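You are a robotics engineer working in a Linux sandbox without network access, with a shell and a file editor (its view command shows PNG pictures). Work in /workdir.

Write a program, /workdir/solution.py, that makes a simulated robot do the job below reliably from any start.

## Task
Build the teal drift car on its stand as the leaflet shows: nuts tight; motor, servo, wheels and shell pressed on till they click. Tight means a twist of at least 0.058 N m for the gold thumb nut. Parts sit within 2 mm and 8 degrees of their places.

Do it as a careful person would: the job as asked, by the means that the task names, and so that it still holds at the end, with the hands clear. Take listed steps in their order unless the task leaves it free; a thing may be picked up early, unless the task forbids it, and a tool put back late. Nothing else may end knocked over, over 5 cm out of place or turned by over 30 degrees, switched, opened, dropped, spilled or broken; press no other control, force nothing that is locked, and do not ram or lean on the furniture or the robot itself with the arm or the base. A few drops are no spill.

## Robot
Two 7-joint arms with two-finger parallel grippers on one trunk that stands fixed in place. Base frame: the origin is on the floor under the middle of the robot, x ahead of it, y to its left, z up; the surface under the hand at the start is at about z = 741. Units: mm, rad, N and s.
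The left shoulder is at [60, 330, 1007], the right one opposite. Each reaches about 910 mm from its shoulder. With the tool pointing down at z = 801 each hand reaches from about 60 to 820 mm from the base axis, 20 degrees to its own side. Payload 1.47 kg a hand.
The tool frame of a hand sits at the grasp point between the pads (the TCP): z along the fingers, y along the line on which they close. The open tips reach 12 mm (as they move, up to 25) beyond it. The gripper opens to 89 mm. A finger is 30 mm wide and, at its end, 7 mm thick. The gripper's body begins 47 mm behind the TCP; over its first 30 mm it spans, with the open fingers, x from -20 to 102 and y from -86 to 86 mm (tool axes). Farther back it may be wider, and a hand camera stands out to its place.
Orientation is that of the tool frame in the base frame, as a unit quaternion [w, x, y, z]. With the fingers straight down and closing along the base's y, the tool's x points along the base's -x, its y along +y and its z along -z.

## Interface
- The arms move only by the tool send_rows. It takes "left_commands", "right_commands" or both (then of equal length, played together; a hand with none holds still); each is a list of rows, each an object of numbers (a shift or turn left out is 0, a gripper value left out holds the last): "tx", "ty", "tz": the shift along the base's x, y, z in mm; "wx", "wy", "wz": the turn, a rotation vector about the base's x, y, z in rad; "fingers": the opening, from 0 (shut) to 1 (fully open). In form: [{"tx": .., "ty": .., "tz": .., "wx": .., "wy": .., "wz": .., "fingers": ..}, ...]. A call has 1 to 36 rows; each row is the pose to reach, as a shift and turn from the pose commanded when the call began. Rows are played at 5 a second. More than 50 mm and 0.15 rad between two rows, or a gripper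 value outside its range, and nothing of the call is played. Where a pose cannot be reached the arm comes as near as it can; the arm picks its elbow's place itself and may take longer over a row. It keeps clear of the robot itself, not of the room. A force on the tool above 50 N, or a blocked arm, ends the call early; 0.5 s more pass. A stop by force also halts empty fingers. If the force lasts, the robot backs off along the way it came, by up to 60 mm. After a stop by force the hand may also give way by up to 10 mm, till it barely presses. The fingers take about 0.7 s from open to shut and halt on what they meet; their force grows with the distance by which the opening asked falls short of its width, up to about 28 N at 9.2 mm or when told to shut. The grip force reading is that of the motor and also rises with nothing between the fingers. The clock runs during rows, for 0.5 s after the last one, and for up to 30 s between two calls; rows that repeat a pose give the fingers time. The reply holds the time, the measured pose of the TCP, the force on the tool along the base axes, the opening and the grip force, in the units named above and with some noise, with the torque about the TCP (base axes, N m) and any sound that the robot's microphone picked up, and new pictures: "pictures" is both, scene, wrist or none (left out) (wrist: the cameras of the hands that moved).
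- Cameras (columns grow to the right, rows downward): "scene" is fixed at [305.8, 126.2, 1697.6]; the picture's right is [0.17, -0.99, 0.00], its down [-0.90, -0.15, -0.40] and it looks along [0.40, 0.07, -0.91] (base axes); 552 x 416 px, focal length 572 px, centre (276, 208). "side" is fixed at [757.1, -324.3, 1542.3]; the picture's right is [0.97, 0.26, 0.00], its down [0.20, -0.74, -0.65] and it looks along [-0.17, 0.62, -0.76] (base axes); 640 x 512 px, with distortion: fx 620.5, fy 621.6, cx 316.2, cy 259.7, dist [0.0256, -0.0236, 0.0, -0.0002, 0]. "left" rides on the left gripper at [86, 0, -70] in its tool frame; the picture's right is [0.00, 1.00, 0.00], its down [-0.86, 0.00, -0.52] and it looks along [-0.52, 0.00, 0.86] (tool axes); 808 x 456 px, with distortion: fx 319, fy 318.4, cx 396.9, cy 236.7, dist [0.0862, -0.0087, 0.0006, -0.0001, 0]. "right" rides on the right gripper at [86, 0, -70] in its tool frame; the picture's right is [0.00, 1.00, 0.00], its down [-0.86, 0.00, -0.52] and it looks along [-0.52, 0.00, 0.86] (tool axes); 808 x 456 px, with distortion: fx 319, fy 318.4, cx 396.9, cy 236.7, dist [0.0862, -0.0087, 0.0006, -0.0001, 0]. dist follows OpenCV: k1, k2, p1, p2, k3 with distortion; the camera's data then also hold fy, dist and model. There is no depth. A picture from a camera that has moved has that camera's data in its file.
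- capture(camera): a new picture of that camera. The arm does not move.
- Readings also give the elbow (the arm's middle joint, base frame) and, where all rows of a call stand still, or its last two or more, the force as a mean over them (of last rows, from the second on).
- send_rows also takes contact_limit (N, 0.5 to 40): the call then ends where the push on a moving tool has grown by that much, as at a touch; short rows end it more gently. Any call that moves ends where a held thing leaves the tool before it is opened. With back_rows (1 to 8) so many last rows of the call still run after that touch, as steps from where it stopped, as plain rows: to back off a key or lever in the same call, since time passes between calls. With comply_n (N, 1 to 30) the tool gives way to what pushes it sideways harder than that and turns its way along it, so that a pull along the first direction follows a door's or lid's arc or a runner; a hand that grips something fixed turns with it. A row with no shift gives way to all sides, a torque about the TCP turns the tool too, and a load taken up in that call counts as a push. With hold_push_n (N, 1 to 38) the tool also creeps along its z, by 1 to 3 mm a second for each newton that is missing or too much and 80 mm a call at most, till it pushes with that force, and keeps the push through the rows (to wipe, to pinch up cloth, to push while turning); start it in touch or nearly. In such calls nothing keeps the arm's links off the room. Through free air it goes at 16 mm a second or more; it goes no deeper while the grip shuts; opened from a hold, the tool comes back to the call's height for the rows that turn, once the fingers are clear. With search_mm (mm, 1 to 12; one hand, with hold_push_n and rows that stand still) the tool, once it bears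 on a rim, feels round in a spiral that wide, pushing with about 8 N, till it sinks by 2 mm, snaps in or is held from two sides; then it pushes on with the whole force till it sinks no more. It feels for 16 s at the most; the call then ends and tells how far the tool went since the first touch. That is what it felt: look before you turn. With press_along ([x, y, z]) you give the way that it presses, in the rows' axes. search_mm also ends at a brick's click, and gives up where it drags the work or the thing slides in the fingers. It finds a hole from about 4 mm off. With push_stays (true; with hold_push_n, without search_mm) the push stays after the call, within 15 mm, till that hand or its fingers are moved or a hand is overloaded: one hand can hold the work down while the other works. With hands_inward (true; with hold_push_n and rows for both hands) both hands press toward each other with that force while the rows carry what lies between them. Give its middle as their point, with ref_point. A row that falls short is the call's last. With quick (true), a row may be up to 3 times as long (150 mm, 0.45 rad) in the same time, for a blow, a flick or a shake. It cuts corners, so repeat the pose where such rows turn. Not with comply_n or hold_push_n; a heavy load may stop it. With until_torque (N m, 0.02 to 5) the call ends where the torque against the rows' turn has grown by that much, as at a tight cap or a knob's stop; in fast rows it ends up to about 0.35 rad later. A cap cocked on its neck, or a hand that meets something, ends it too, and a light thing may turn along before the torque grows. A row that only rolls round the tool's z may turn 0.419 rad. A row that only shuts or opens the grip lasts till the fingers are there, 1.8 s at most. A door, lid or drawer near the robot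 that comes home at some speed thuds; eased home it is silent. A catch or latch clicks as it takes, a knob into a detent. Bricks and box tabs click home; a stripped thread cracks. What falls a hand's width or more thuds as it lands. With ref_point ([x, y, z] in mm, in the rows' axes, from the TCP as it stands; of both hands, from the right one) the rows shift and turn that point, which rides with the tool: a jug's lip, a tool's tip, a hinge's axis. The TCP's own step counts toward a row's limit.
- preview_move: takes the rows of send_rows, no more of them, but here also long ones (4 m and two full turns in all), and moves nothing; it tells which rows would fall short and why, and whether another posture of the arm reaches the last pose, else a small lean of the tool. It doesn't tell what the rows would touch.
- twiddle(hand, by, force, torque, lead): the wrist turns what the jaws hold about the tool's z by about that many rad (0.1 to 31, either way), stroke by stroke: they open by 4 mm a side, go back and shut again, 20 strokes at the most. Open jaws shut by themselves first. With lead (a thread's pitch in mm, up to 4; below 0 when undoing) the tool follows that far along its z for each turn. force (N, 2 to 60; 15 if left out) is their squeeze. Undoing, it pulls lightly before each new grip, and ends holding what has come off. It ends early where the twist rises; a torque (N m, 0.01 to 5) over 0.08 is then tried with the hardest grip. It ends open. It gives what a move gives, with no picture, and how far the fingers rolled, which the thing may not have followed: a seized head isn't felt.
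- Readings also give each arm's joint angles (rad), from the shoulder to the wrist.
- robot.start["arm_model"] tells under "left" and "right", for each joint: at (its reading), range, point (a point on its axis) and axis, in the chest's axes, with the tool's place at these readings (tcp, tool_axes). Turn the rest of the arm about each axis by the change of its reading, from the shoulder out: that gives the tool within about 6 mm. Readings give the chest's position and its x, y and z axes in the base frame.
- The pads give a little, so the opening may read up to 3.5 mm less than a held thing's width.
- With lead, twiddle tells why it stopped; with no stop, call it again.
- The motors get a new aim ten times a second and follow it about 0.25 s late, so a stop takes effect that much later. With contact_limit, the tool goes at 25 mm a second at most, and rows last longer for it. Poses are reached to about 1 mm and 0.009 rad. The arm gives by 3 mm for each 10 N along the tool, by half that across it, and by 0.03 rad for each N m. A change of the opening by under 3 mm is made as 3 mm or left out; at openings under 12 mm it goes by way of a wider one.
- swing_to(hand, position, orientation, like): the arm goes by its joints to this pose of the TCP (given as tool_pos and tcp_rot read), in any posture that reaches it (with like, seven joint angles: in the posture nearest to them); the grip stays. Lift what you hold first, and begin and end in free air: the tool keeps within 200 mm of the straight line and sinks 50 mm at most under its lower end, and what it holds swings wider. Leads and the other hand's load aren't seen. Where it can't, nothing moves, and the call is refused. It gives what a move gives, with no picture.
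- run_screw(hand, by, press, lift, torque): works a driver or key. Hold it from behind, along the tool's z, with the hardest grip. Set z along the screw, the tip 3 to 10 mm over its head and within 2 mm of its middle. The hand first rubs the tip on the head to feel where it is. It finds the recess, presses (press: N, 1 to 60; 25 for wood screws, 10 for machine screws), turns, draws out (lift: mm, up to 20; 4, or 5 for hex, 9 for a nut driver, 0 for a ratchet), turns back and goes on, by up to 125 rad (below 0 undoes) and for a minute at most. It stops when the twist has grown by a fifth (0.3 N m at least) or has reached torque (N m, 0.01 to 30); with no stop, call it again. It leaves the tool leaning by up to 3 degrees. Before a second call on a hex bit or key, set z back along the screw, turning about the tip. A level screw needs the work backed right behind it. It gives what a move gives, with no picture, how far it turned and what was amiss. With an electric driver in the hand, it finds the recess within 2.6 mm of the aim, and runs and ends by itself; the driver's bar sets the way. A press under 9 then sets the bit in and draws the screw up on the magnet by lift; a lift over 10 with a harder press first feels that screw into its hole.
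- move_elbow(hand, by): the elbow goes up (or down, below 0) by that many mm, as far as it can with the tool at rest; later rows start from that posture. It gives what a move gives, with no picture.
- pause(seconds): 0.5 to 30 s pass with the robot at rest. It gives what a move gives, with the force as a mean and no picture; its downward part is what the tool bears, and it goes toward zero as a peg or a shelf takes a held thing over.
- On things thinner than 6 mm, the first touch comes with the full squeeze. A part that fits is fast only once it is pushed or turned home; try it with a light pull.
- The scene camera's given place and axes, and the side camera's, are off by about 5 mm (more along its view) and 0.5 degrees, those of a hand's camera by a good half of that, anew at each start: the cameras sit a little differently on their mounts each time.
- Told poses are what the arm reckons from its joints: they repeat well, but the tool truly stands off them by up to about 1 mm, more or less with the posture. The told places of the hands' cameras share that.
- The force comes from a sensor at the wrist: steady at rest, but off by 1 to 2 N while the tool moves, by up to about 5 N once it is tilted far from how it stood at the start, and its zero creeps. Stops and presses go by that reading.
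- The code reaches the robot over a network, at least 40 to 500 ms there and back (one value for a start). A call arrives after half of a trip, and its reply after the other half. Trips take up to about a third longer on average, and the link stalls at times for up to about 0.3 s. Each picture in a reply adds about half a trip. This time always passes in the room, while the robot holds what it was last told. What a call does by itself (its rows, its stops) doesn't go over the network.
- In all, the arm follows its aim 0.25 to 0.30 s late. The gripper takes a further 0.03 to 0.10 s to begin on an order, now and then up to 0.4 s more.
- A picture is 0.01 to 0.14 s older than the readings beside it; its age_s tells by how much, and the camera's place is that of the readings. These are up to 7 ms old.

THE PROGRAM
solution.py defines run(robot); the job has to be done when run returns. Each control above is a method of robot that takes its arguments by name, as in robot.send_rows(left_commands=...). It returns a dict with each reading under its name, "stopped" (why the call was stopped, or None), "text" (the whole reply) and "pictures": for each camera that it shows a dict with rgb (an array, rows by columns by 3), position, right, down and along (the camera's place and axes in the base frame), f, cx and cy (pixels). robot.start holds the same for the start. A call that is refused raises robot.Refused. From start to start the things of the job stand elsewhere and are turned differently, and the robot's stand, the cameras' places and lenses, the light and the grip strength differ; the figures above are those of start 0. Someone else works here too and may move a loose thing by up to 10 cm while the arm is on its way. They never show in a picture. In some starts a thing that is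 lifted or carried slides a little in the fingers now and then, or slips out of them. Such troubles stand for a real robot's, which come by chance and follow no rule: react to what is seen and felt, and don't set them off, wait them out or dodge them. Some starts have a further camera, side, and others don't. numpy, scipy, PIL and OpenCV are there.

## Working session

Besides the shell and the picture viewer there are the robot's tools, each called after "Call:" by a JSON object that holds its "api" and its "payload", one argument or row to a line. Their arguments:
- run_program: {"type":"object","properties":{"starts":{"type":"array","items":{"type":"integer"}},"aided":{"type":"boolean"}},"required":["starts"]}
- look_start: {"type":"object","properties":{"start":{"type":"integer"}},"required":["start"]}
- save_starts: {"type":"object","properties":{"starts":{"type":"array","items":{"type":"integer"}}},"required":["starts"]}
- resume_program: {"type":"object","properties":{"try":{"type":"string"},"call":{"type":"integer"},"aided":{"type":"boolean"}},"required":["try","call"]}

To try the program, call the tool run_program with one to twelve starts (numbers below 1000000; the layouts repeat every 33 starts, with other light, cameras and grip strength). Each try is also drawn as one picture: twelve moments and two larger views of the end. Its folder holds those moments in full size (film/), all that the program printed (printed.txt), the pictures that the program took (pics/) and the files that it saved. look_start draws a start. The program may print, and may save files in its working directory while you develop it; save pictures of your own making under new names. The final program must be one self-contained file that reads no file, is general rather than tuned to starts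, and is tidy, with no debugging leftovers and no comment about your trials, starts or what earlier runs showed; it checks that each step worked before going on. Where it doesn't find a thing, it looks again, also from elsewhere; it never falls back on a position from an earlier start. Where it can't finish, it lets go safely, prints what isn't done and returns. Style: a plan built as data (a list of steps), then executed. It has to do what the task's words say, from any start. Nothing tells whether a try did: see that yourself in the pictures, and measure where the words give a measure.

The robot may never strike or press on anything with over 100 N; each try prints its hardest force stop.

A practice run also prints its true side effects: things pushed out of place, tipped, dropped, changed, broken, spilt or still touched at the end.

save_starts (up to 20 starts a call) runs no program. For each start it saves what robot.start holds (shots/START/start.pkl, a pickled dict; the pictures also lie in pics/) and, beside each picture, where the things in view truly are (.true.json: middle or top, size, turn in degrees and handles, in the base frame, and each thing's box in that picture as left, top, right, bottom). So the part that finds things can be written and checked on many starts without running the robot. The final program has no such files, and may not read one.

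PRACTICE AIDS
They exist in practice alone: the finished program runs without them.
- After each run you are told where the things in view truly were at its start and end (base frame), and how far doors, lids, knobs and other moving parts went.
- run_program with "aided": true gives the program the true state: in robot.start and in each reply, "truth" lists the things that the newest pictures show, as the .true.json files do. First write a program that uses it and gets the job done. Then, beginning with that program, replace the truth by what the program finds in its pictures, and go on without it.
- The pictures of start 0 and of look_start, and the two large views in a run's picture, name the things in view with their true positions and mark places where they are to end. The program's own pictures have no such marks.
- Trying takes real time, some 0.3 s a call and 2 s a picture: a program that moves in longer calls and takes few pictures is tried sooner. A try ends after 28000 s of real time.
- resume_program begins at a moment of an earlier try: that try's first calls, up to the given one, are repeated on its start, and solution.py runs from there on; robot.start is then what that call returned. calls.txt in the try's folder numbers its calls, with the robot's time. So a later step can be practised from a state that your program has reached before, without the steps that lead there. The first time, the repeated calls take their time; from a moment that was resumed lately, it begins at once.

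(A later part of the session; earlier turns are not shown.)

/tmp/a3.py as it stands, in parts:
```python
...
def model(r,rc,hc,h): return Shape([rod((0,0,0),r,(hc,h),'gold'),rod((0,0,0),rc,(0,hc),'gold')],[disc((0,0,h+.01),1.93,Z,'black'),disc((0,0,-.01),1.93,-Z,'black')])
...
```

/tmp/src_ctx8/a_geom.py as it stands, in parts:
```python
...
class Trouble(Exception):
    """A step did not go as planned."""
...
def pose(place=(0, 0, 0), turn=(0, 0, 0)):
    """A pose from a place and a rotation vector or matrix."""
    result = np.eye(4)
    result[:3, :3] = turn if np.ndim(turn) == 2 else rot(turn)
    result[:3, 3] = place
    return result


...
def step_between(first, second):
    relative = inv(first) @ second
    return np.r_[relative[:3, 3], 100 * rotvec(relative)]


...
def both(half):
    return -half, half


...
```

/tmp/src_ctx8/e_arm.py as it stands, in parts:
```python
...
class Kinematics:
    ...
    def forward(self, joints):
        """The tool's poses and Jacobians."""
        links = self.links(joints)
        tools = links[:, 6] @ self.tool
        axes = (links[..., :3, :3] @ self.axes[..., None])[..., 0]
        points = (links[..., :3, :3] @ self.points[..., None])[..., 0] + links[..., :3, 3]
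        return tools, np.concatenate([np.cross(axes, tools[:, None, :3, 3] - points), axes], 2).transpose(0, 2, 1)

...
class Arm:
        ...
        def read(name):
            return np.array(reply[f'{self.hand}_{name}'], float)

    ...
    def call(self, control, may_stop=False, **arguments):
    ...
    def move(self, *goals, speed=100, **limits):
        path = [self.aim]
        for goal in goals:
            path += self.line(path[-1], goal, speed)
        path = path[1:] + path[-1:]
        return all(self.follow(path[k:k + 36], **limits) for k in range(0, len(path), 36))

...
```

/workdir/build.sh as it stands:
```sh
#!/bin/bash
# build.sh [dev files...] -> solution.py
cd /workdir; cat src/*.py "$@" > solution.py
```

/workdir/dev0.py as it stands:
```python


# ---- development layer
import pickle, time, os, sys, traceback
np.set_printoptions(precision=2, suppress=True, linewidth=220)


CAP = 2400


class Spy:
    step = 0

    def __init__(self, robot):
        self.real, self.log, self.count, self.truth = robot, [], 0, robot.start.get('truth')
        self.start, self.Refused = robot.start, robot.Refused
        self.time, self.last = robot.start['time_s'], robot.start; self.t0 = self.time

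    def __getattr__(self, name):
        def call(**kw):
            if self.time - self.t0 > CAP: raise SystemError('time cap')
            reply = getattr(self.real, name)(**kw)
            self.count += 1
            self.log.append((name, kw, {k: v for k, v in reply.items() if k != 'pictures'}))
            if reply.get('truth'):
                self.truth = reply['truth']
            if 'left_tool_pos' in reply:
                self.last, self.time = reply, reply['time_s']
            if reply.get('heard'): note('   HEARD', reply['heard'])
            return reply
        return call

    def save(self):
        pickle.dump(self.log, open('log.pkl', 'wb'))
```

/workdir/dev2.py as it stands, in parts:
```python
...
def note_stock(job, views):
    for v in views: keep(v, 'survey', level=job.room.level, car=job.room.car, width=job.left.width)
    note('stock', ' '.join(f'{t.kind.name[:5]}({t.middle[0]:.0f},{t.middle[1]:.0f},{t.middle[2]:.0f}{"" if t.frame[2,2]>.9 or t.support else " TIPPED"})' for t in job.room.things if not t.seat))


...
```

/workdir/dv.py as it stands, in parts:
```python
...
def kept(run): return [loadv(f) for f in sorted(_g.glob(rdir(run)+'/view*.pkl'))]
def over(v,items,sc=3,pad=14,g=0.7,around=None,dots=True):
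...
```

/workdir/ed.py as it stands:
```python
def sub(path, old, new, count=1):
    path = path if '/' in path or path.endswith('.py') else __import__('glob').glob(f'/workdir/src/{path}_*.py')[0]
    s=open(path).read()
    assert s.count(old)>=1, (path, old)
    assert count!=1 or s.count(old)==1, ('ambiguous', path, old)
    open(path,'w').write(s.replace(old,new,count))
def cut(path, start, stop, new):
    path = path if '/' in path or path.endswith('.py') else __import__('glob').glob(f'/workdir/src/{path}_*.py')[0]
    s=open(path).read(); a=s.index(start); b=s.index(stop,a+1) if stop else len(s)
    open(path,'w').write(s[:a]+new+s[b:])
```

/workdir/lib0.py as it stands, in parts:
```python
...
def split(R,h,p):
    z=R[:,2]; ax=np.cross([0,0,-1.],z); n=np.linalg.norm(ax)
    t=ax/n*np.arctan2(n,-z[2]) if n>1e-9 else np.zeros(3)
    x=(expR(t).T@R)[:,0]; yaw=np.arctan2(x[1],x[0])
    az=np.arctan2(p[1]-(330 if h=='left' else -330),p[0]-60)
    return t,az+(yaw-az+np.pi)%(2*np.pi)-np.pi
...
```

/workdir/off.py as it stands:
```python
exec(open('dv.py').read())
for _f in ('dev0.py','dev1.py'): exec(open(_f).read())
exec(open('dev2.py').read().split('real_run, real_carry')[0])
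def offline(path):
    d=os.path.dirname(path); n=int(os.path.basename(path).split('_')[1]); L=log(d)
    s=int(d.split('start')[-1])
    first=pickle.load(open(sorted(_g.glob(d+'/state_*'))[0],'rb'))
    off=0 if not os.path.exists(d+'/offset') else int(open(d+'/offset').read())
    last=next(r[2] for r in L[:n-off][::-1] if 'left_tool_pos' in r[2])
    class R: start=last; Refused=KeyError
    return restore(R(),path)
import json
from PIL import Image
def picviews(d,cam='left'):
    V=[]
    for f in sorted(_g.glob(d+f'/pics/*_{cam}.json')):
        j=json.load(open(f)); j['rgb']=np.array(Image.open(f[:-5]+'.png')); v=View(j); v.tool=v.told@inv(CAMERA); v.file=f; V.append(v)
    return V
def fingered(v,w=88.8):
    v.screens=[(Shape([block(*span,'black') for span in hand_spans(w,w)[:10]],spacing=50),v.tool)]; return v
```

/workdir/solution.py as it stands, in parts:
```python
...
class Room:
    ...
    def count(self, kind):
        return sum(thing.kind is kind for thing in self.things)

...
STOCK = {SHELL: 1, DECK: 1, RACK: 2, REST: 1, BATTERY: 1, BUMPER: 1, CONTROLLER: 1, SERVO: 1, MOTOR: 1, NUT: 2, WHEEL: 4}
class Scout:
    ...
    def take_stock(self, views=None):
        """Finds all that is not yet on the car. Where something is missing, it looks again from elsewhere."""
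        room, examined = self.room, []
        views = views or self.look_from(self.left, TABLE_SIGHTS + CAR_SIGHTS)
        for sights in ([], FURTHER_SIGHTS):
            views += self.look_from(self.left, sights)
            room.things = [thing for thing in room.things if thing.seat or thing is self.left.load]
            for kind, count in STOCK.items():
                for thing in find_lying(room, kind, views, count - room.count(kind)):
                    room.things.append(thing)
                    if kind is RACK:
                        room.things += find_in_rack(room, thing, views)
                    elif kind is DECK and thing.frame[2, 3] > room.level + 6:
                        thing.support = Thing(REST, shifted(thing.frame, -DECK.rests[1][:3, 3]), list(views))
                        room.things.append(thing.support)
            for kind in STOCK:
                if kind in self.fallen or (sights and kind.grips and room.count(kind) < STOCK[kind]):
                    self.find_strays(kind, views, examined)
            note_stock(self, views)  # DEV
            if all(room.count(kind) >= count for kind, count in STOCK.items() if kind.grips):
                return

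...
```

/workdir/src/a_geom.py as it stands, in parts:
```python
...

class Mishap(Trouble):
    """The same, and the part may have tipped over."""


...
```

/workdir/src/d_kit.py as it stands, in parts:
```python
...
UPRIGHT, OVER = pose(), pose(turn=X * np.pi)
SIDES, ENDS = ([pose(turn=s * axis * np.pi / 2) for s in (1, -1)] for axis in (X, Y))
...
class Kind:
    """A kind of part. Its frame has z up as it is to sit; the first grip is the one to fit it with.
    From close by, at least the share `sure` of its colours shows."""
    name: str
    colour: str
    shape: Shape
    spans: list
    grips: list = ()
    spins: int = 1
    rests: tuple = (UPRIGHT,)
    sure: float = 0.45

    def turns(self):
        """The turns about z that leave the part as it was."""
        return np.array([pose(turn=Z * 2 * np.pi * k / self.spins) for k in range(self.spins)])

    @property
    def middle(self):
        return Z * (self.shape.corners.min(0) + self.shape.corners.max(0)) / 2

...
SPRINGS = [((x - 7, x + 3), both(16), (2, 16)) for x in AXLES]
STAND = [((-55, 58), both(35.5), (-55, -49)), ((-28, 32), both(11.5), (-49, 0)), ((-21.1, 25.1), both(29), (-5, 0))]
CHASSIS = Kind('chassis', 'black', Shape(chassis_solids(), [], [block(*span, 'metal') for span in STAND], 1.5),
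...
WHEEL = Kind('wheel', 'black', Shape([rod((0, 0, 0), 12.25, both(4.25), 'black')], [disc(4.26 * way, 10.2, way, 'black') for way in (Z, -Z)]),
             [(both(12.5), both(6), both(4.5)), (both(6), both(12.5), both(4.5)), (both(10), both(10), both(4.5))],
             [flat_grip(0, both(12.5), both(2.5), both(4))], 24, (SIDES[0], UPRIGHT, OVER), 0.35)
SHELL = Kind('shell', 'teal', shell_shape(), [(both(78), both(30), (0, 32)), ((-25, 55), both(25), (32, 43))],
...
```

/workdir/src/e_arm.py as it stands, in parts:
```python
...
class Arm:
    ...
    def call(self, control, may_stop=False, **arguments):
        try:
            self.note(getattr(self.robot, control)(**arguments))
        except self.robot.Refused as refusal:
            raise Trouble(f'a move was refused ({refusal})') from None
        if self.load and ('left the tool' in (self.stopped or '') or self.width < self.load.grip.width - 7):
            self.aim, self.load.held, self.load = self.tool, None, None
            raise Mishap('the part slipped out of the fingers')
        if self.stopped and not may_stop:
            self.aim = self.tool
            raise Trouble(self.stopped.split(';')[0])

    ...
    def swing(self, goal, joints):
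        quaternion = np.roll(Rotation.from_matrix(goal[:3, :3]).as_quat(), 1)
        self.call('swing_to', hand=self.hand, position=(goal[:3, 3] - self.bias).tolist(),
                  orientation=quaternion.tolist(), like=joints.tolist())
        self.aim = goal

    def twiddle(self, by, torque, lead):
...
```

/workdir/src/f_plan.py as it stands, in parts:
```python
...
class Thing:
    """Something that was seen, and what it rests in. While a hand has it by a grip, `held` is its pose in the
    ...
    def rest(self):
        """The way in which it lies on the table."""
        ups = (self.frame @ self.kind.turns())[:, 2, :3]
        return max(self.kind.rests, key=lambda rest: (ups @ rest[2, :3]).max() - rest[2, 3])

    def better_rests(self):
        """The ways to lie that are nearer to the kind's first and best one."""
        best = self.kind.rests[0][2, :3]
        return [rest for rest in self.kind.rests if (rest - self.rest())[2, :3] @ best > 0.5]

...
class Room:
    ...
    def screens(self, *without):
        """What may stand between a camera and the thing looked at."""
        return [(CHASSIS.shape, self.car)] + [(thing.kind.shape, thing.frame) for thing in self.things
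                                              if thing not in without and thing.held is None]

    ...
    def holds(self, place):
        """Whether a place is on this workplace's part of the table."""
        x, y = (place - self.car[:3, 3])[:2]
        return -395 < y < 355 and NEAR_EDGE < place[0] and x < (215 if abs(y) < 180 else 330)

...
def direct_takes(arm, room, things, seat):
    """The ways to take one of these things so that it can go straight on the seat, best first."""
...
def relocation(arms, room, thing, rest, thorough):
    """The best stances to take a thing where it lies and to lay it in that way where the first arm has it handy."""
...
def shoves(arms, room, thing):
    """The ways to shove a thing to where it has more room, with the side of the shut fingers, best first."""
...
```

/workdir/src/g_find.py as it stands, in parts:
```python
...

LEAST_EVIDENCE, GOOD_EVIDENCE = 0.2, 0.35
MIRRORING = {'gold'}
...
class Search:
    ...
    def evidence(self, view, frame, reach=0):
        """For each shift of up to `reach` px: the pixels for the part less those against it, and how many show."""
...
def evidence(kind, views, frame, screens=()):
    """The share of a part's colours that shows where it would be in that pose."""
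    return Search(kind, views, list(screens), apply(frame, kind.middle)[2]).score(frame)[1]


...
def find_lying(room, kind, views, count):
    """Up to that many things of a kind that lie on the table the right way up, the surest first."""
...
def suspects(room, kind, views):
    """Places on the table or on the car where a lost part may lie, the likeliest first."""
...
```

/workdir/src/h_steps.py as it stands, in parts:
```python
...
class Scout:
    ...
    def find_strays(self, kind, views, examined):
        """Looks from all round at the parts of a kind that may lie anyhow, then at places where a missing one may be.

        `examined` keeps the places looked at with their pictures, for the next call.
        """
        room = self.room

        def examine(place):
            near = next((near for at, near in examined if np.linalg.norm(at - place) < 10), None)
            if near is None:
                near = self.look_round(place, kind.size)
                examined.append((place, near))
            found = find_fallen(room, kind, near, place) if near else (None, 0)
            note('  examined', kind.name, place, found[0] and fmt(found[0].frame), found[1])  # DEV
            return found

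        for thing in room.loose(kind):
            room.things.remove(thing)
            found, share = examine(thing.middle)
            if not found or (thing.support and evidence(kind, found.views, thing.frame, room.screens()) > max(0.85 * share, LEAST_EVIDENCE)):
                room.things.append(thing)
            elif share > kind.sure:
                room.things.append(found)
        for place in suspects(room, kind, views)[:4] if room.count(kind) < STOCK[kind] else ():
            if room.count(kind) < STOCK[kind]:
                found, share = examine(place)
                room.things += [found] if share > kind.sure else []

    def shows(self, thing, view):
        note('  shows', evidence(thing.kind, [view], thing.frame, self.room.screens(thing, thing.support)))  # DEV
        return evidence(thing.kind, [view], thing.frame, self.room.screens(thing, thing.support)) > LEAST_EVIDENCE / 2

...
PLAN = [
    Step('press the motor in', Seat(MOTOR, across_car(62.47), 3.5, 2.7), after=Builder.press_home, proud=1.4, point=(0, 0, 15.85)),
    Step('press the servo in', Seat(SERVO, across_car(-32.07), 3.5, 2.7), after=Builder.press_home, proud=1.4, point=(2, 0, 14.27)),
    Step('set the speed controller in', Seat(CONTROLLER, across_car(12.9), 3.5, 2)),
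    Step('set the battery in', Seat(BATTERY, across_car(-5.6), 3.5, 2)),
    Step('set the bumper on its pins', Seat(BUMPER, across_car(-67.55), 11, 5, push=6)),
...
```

View /workdir/v/m.png

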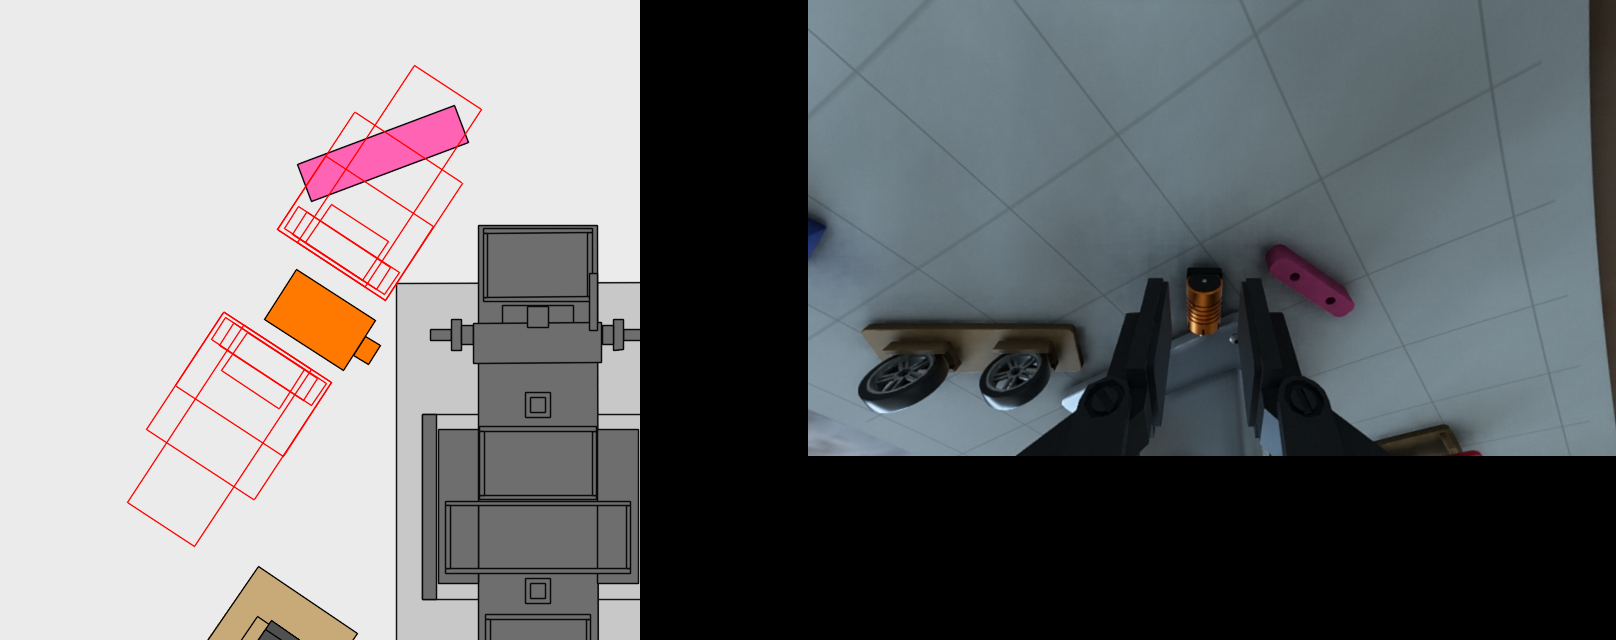

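```bash
cd /workdir && cat > /tmp/e3.py <<'E'
exec(open('ed.py').read())
sub('d', "STAND = [((-55, 58), both(35.5), (-55, -49)),", "STAND = [((-56.5, 60), both(37.5), (-55, -49)),")
sub('f', "NEAR_EDGE < place[0] and x < (215 if abs(y) < 180 else 330)", "NEAR_EDGE < place[0] and x < 215")
sub('a', '''class Mishap(Trouble):''', '''class Refusal(Trouble):
    """The robot would not make a move."""


class Mishap(Trouble):''')
sub('a', '''"""The same, and the part may have tipped over."""''', '''"""The part may have fallen or tipped over."""''')
sub('e', "raise Trouble(f'a move was refused ({refusal})') from None", "raise Refusal(f'a move was refused ({refusal})') from None")
sub('e', '''        quaternion = np.roll(Rotation.from_matrix(goal[:3, :3]).as_quat(), 1)
        self.call('swing_to', hand=self.hand, position=(goal[:3, 3] - self.bias).tolist(),
                  orientation=quaternion.tolist(), like=joints.tolist())
        self.aim = goal
''', '''        """Goes to a pose and posture by the joints or, where that is refused, along the same way by rows."""
        quaternion = np.roll(Rotation.from_matrix(goal[:3, :3]).as_quat(), 1)
        try:
            self.call('swing_to', hand=self.hand, position=(goal[:3, 3] - self.bias).tolist(),
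                      orientation=quaternion.tolist(), like=joints.tolist())
        except Refusal:
            note('  REFUSED', self.joints, joints)  # DEV
            self.move(*self.model.forward(np.linspace(self.joints, joints, 9))[0][1:-1], goal)
            if np.linalg.norm(step_between(self.tool, goal)) > 8:
                self.aim = self.tool
                raise
        self.aim = goal
''')
sub('h', '''            if not found or (thing.support and evidence(kind, found.views, thing.frame, room.screens()) > max(0.85 * share, LEAST_EVIDENCE)):
                room.things.append(thing)
            elif share > kind.sure:
                room.things.append(found)
''', '''            if share > kind.sure:
                stays = thing.support and evidence(kind, found.views, thing.frame, room.screens()) > 0.85 * share
                room.things.append(thing if stays else found)
            elif not found and kind is not WHEEL:
                room.things.append(thing)
''')
sub('d', "24, (SIDES[0], UPRIGHT, OVER), 0.35)", "24, (SIDES[0], UPRIGHT, OVER))")
sub('d', "    sure: float = 0.45\n", "")
sub('d', '''the first grip is the one to fit it with.
    From close by, at least the share `sure` of its colours shows."""''', '''the first grip is the one to fit it with."""''')
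sub('h', "kind.sure", "SURE_EVIDENCE", 2)
sub('g', "LEAST_EVIDENCE, GOOD_EVIDENCE = 0.2, 0.35", "LEAST_EVIDENCE, GOOD_EVIDENCE, SURE_EVIDENCE = 0.2, 0.35, 0.42")
E
python3 /tmp/e3.py; cat > /tmp/a9.py <<'E'
exec(open('off.py').read())
def note(*w): print(*w)
d='runs/026_start35'; st=sorted(_g.glob(d+'/state_*stock*'))[-1]
job,_=offline(st); room=job.room
n=int(st.split('stock')[1][:-4]); V=[fingered(v) for v in kept(d)[n-6:n]]; print([v.tag for v in V])
room.things=[t for t in room.things if t.seat or t.kind is not WHEEL]
print([t.middle for t in find_lying(room,WHEEL,V,3)])
suspects(room,WHEEL,V)
t=Thing(WHEEL,pose((696,236,746.3))); room.things.append(t)
for fl in (UPRIGHT,OVER):
    t.frame=pose((696,236,746.3))@fl
    t0=time.time(); print([s.cost for s in direct_takes(job.left,room,[t],PLAN[11].seat)[:1]],[(r:=relocation(job.arms,room,t,rest,False)) and (r[0].cost,r[1].cost) for rest in t.better_rests()+[t.rest()]],time.time()-t0)
t0=time.time(); print([(s.arm.hand,s.cost,s.path[3][:3,3],s.path[0][:3,3]) for s in shoves(job.arms,room,t)[:3]],time.time()-t0)
E
OMP_NUM_THREADS=1 python3 /tmp/a9.py
```

```text
['survey', 'survey', 'survey', 'survey', 'survey', 'survey']
[array([696.37, 236.18, 746.47]), array([ 375.25, -143.32,  752.18]), array([361.67, 491.56, 752.2 ])]
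   suspect 0.44762050248974156 [695.62 237.03 754.06]
   suspect 0.4381531579070912 [740.97 206.45 754.06]
   suspect 0.35869525547858544 [365.56 488.12 758.06]
   suspect 0.34881801884100627 [ 376.25 -144.48  758.06]
   suspect 0.24367796272815762 [380.23 141.1  753.06]
   suspect 0.1719938572884181 [632.27 157.65 758.06]
   suspect 0.15400145405942114 [378.89 202.13 753.06]
   suspect 0.10955311772489797 [733.21 205.45 797.17]
[] [(np.float64(4.136848279662835), np.float64(9.856397915344449)), (np.float64(1.4019301344620025), np.float64(2.500087855809853))] 20.319158792495728
[] [(np.float64(4.992502780634615), np.float64(9.388247411976261)), (np.float64(1.401930134462002), np.float64(2.5000878558098525))] 19.577695846557617
[('left', np.float64(1.9753688575199315), array([722.85, 234.31, 768.83]), array([685.43, 240.91, 768.83])), ('left', np.float64(2.8324733168613845), array([722.33, 240.64, 768.83]), array([684.91, 234.04, 768.83])), ('left', np.float64(4.101256198820784), array([725.08, 233.07, 768.83]), array([692.17, 252.07, 768.83]))] 5.537389516830444
```

```bash
cd /workdir && python3 - <<'E'
exec(open('ed.py').read())
sub('h', '''                        room.things.append(thing.support)
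''', '''                        room.things.append(thing.support)
                    elif kind is WHEEL:
                        self.fallen.add(WHEEL)
''')
sub('dev2.py', '''for t in job.room.things if not t.seat))''', '''for t in job.room.things if not t.seat and (not job.fallen or t.kind in job.fallen)), 'MISSING', [k.name for k, n in STOCK.items() if job.room.count(k) < n])''')
E
./build.sh dev0.py dev1.py dev2.py inj.py && python3 -c "exec(open('solution.py').read())"
```

```text
(no output)
```

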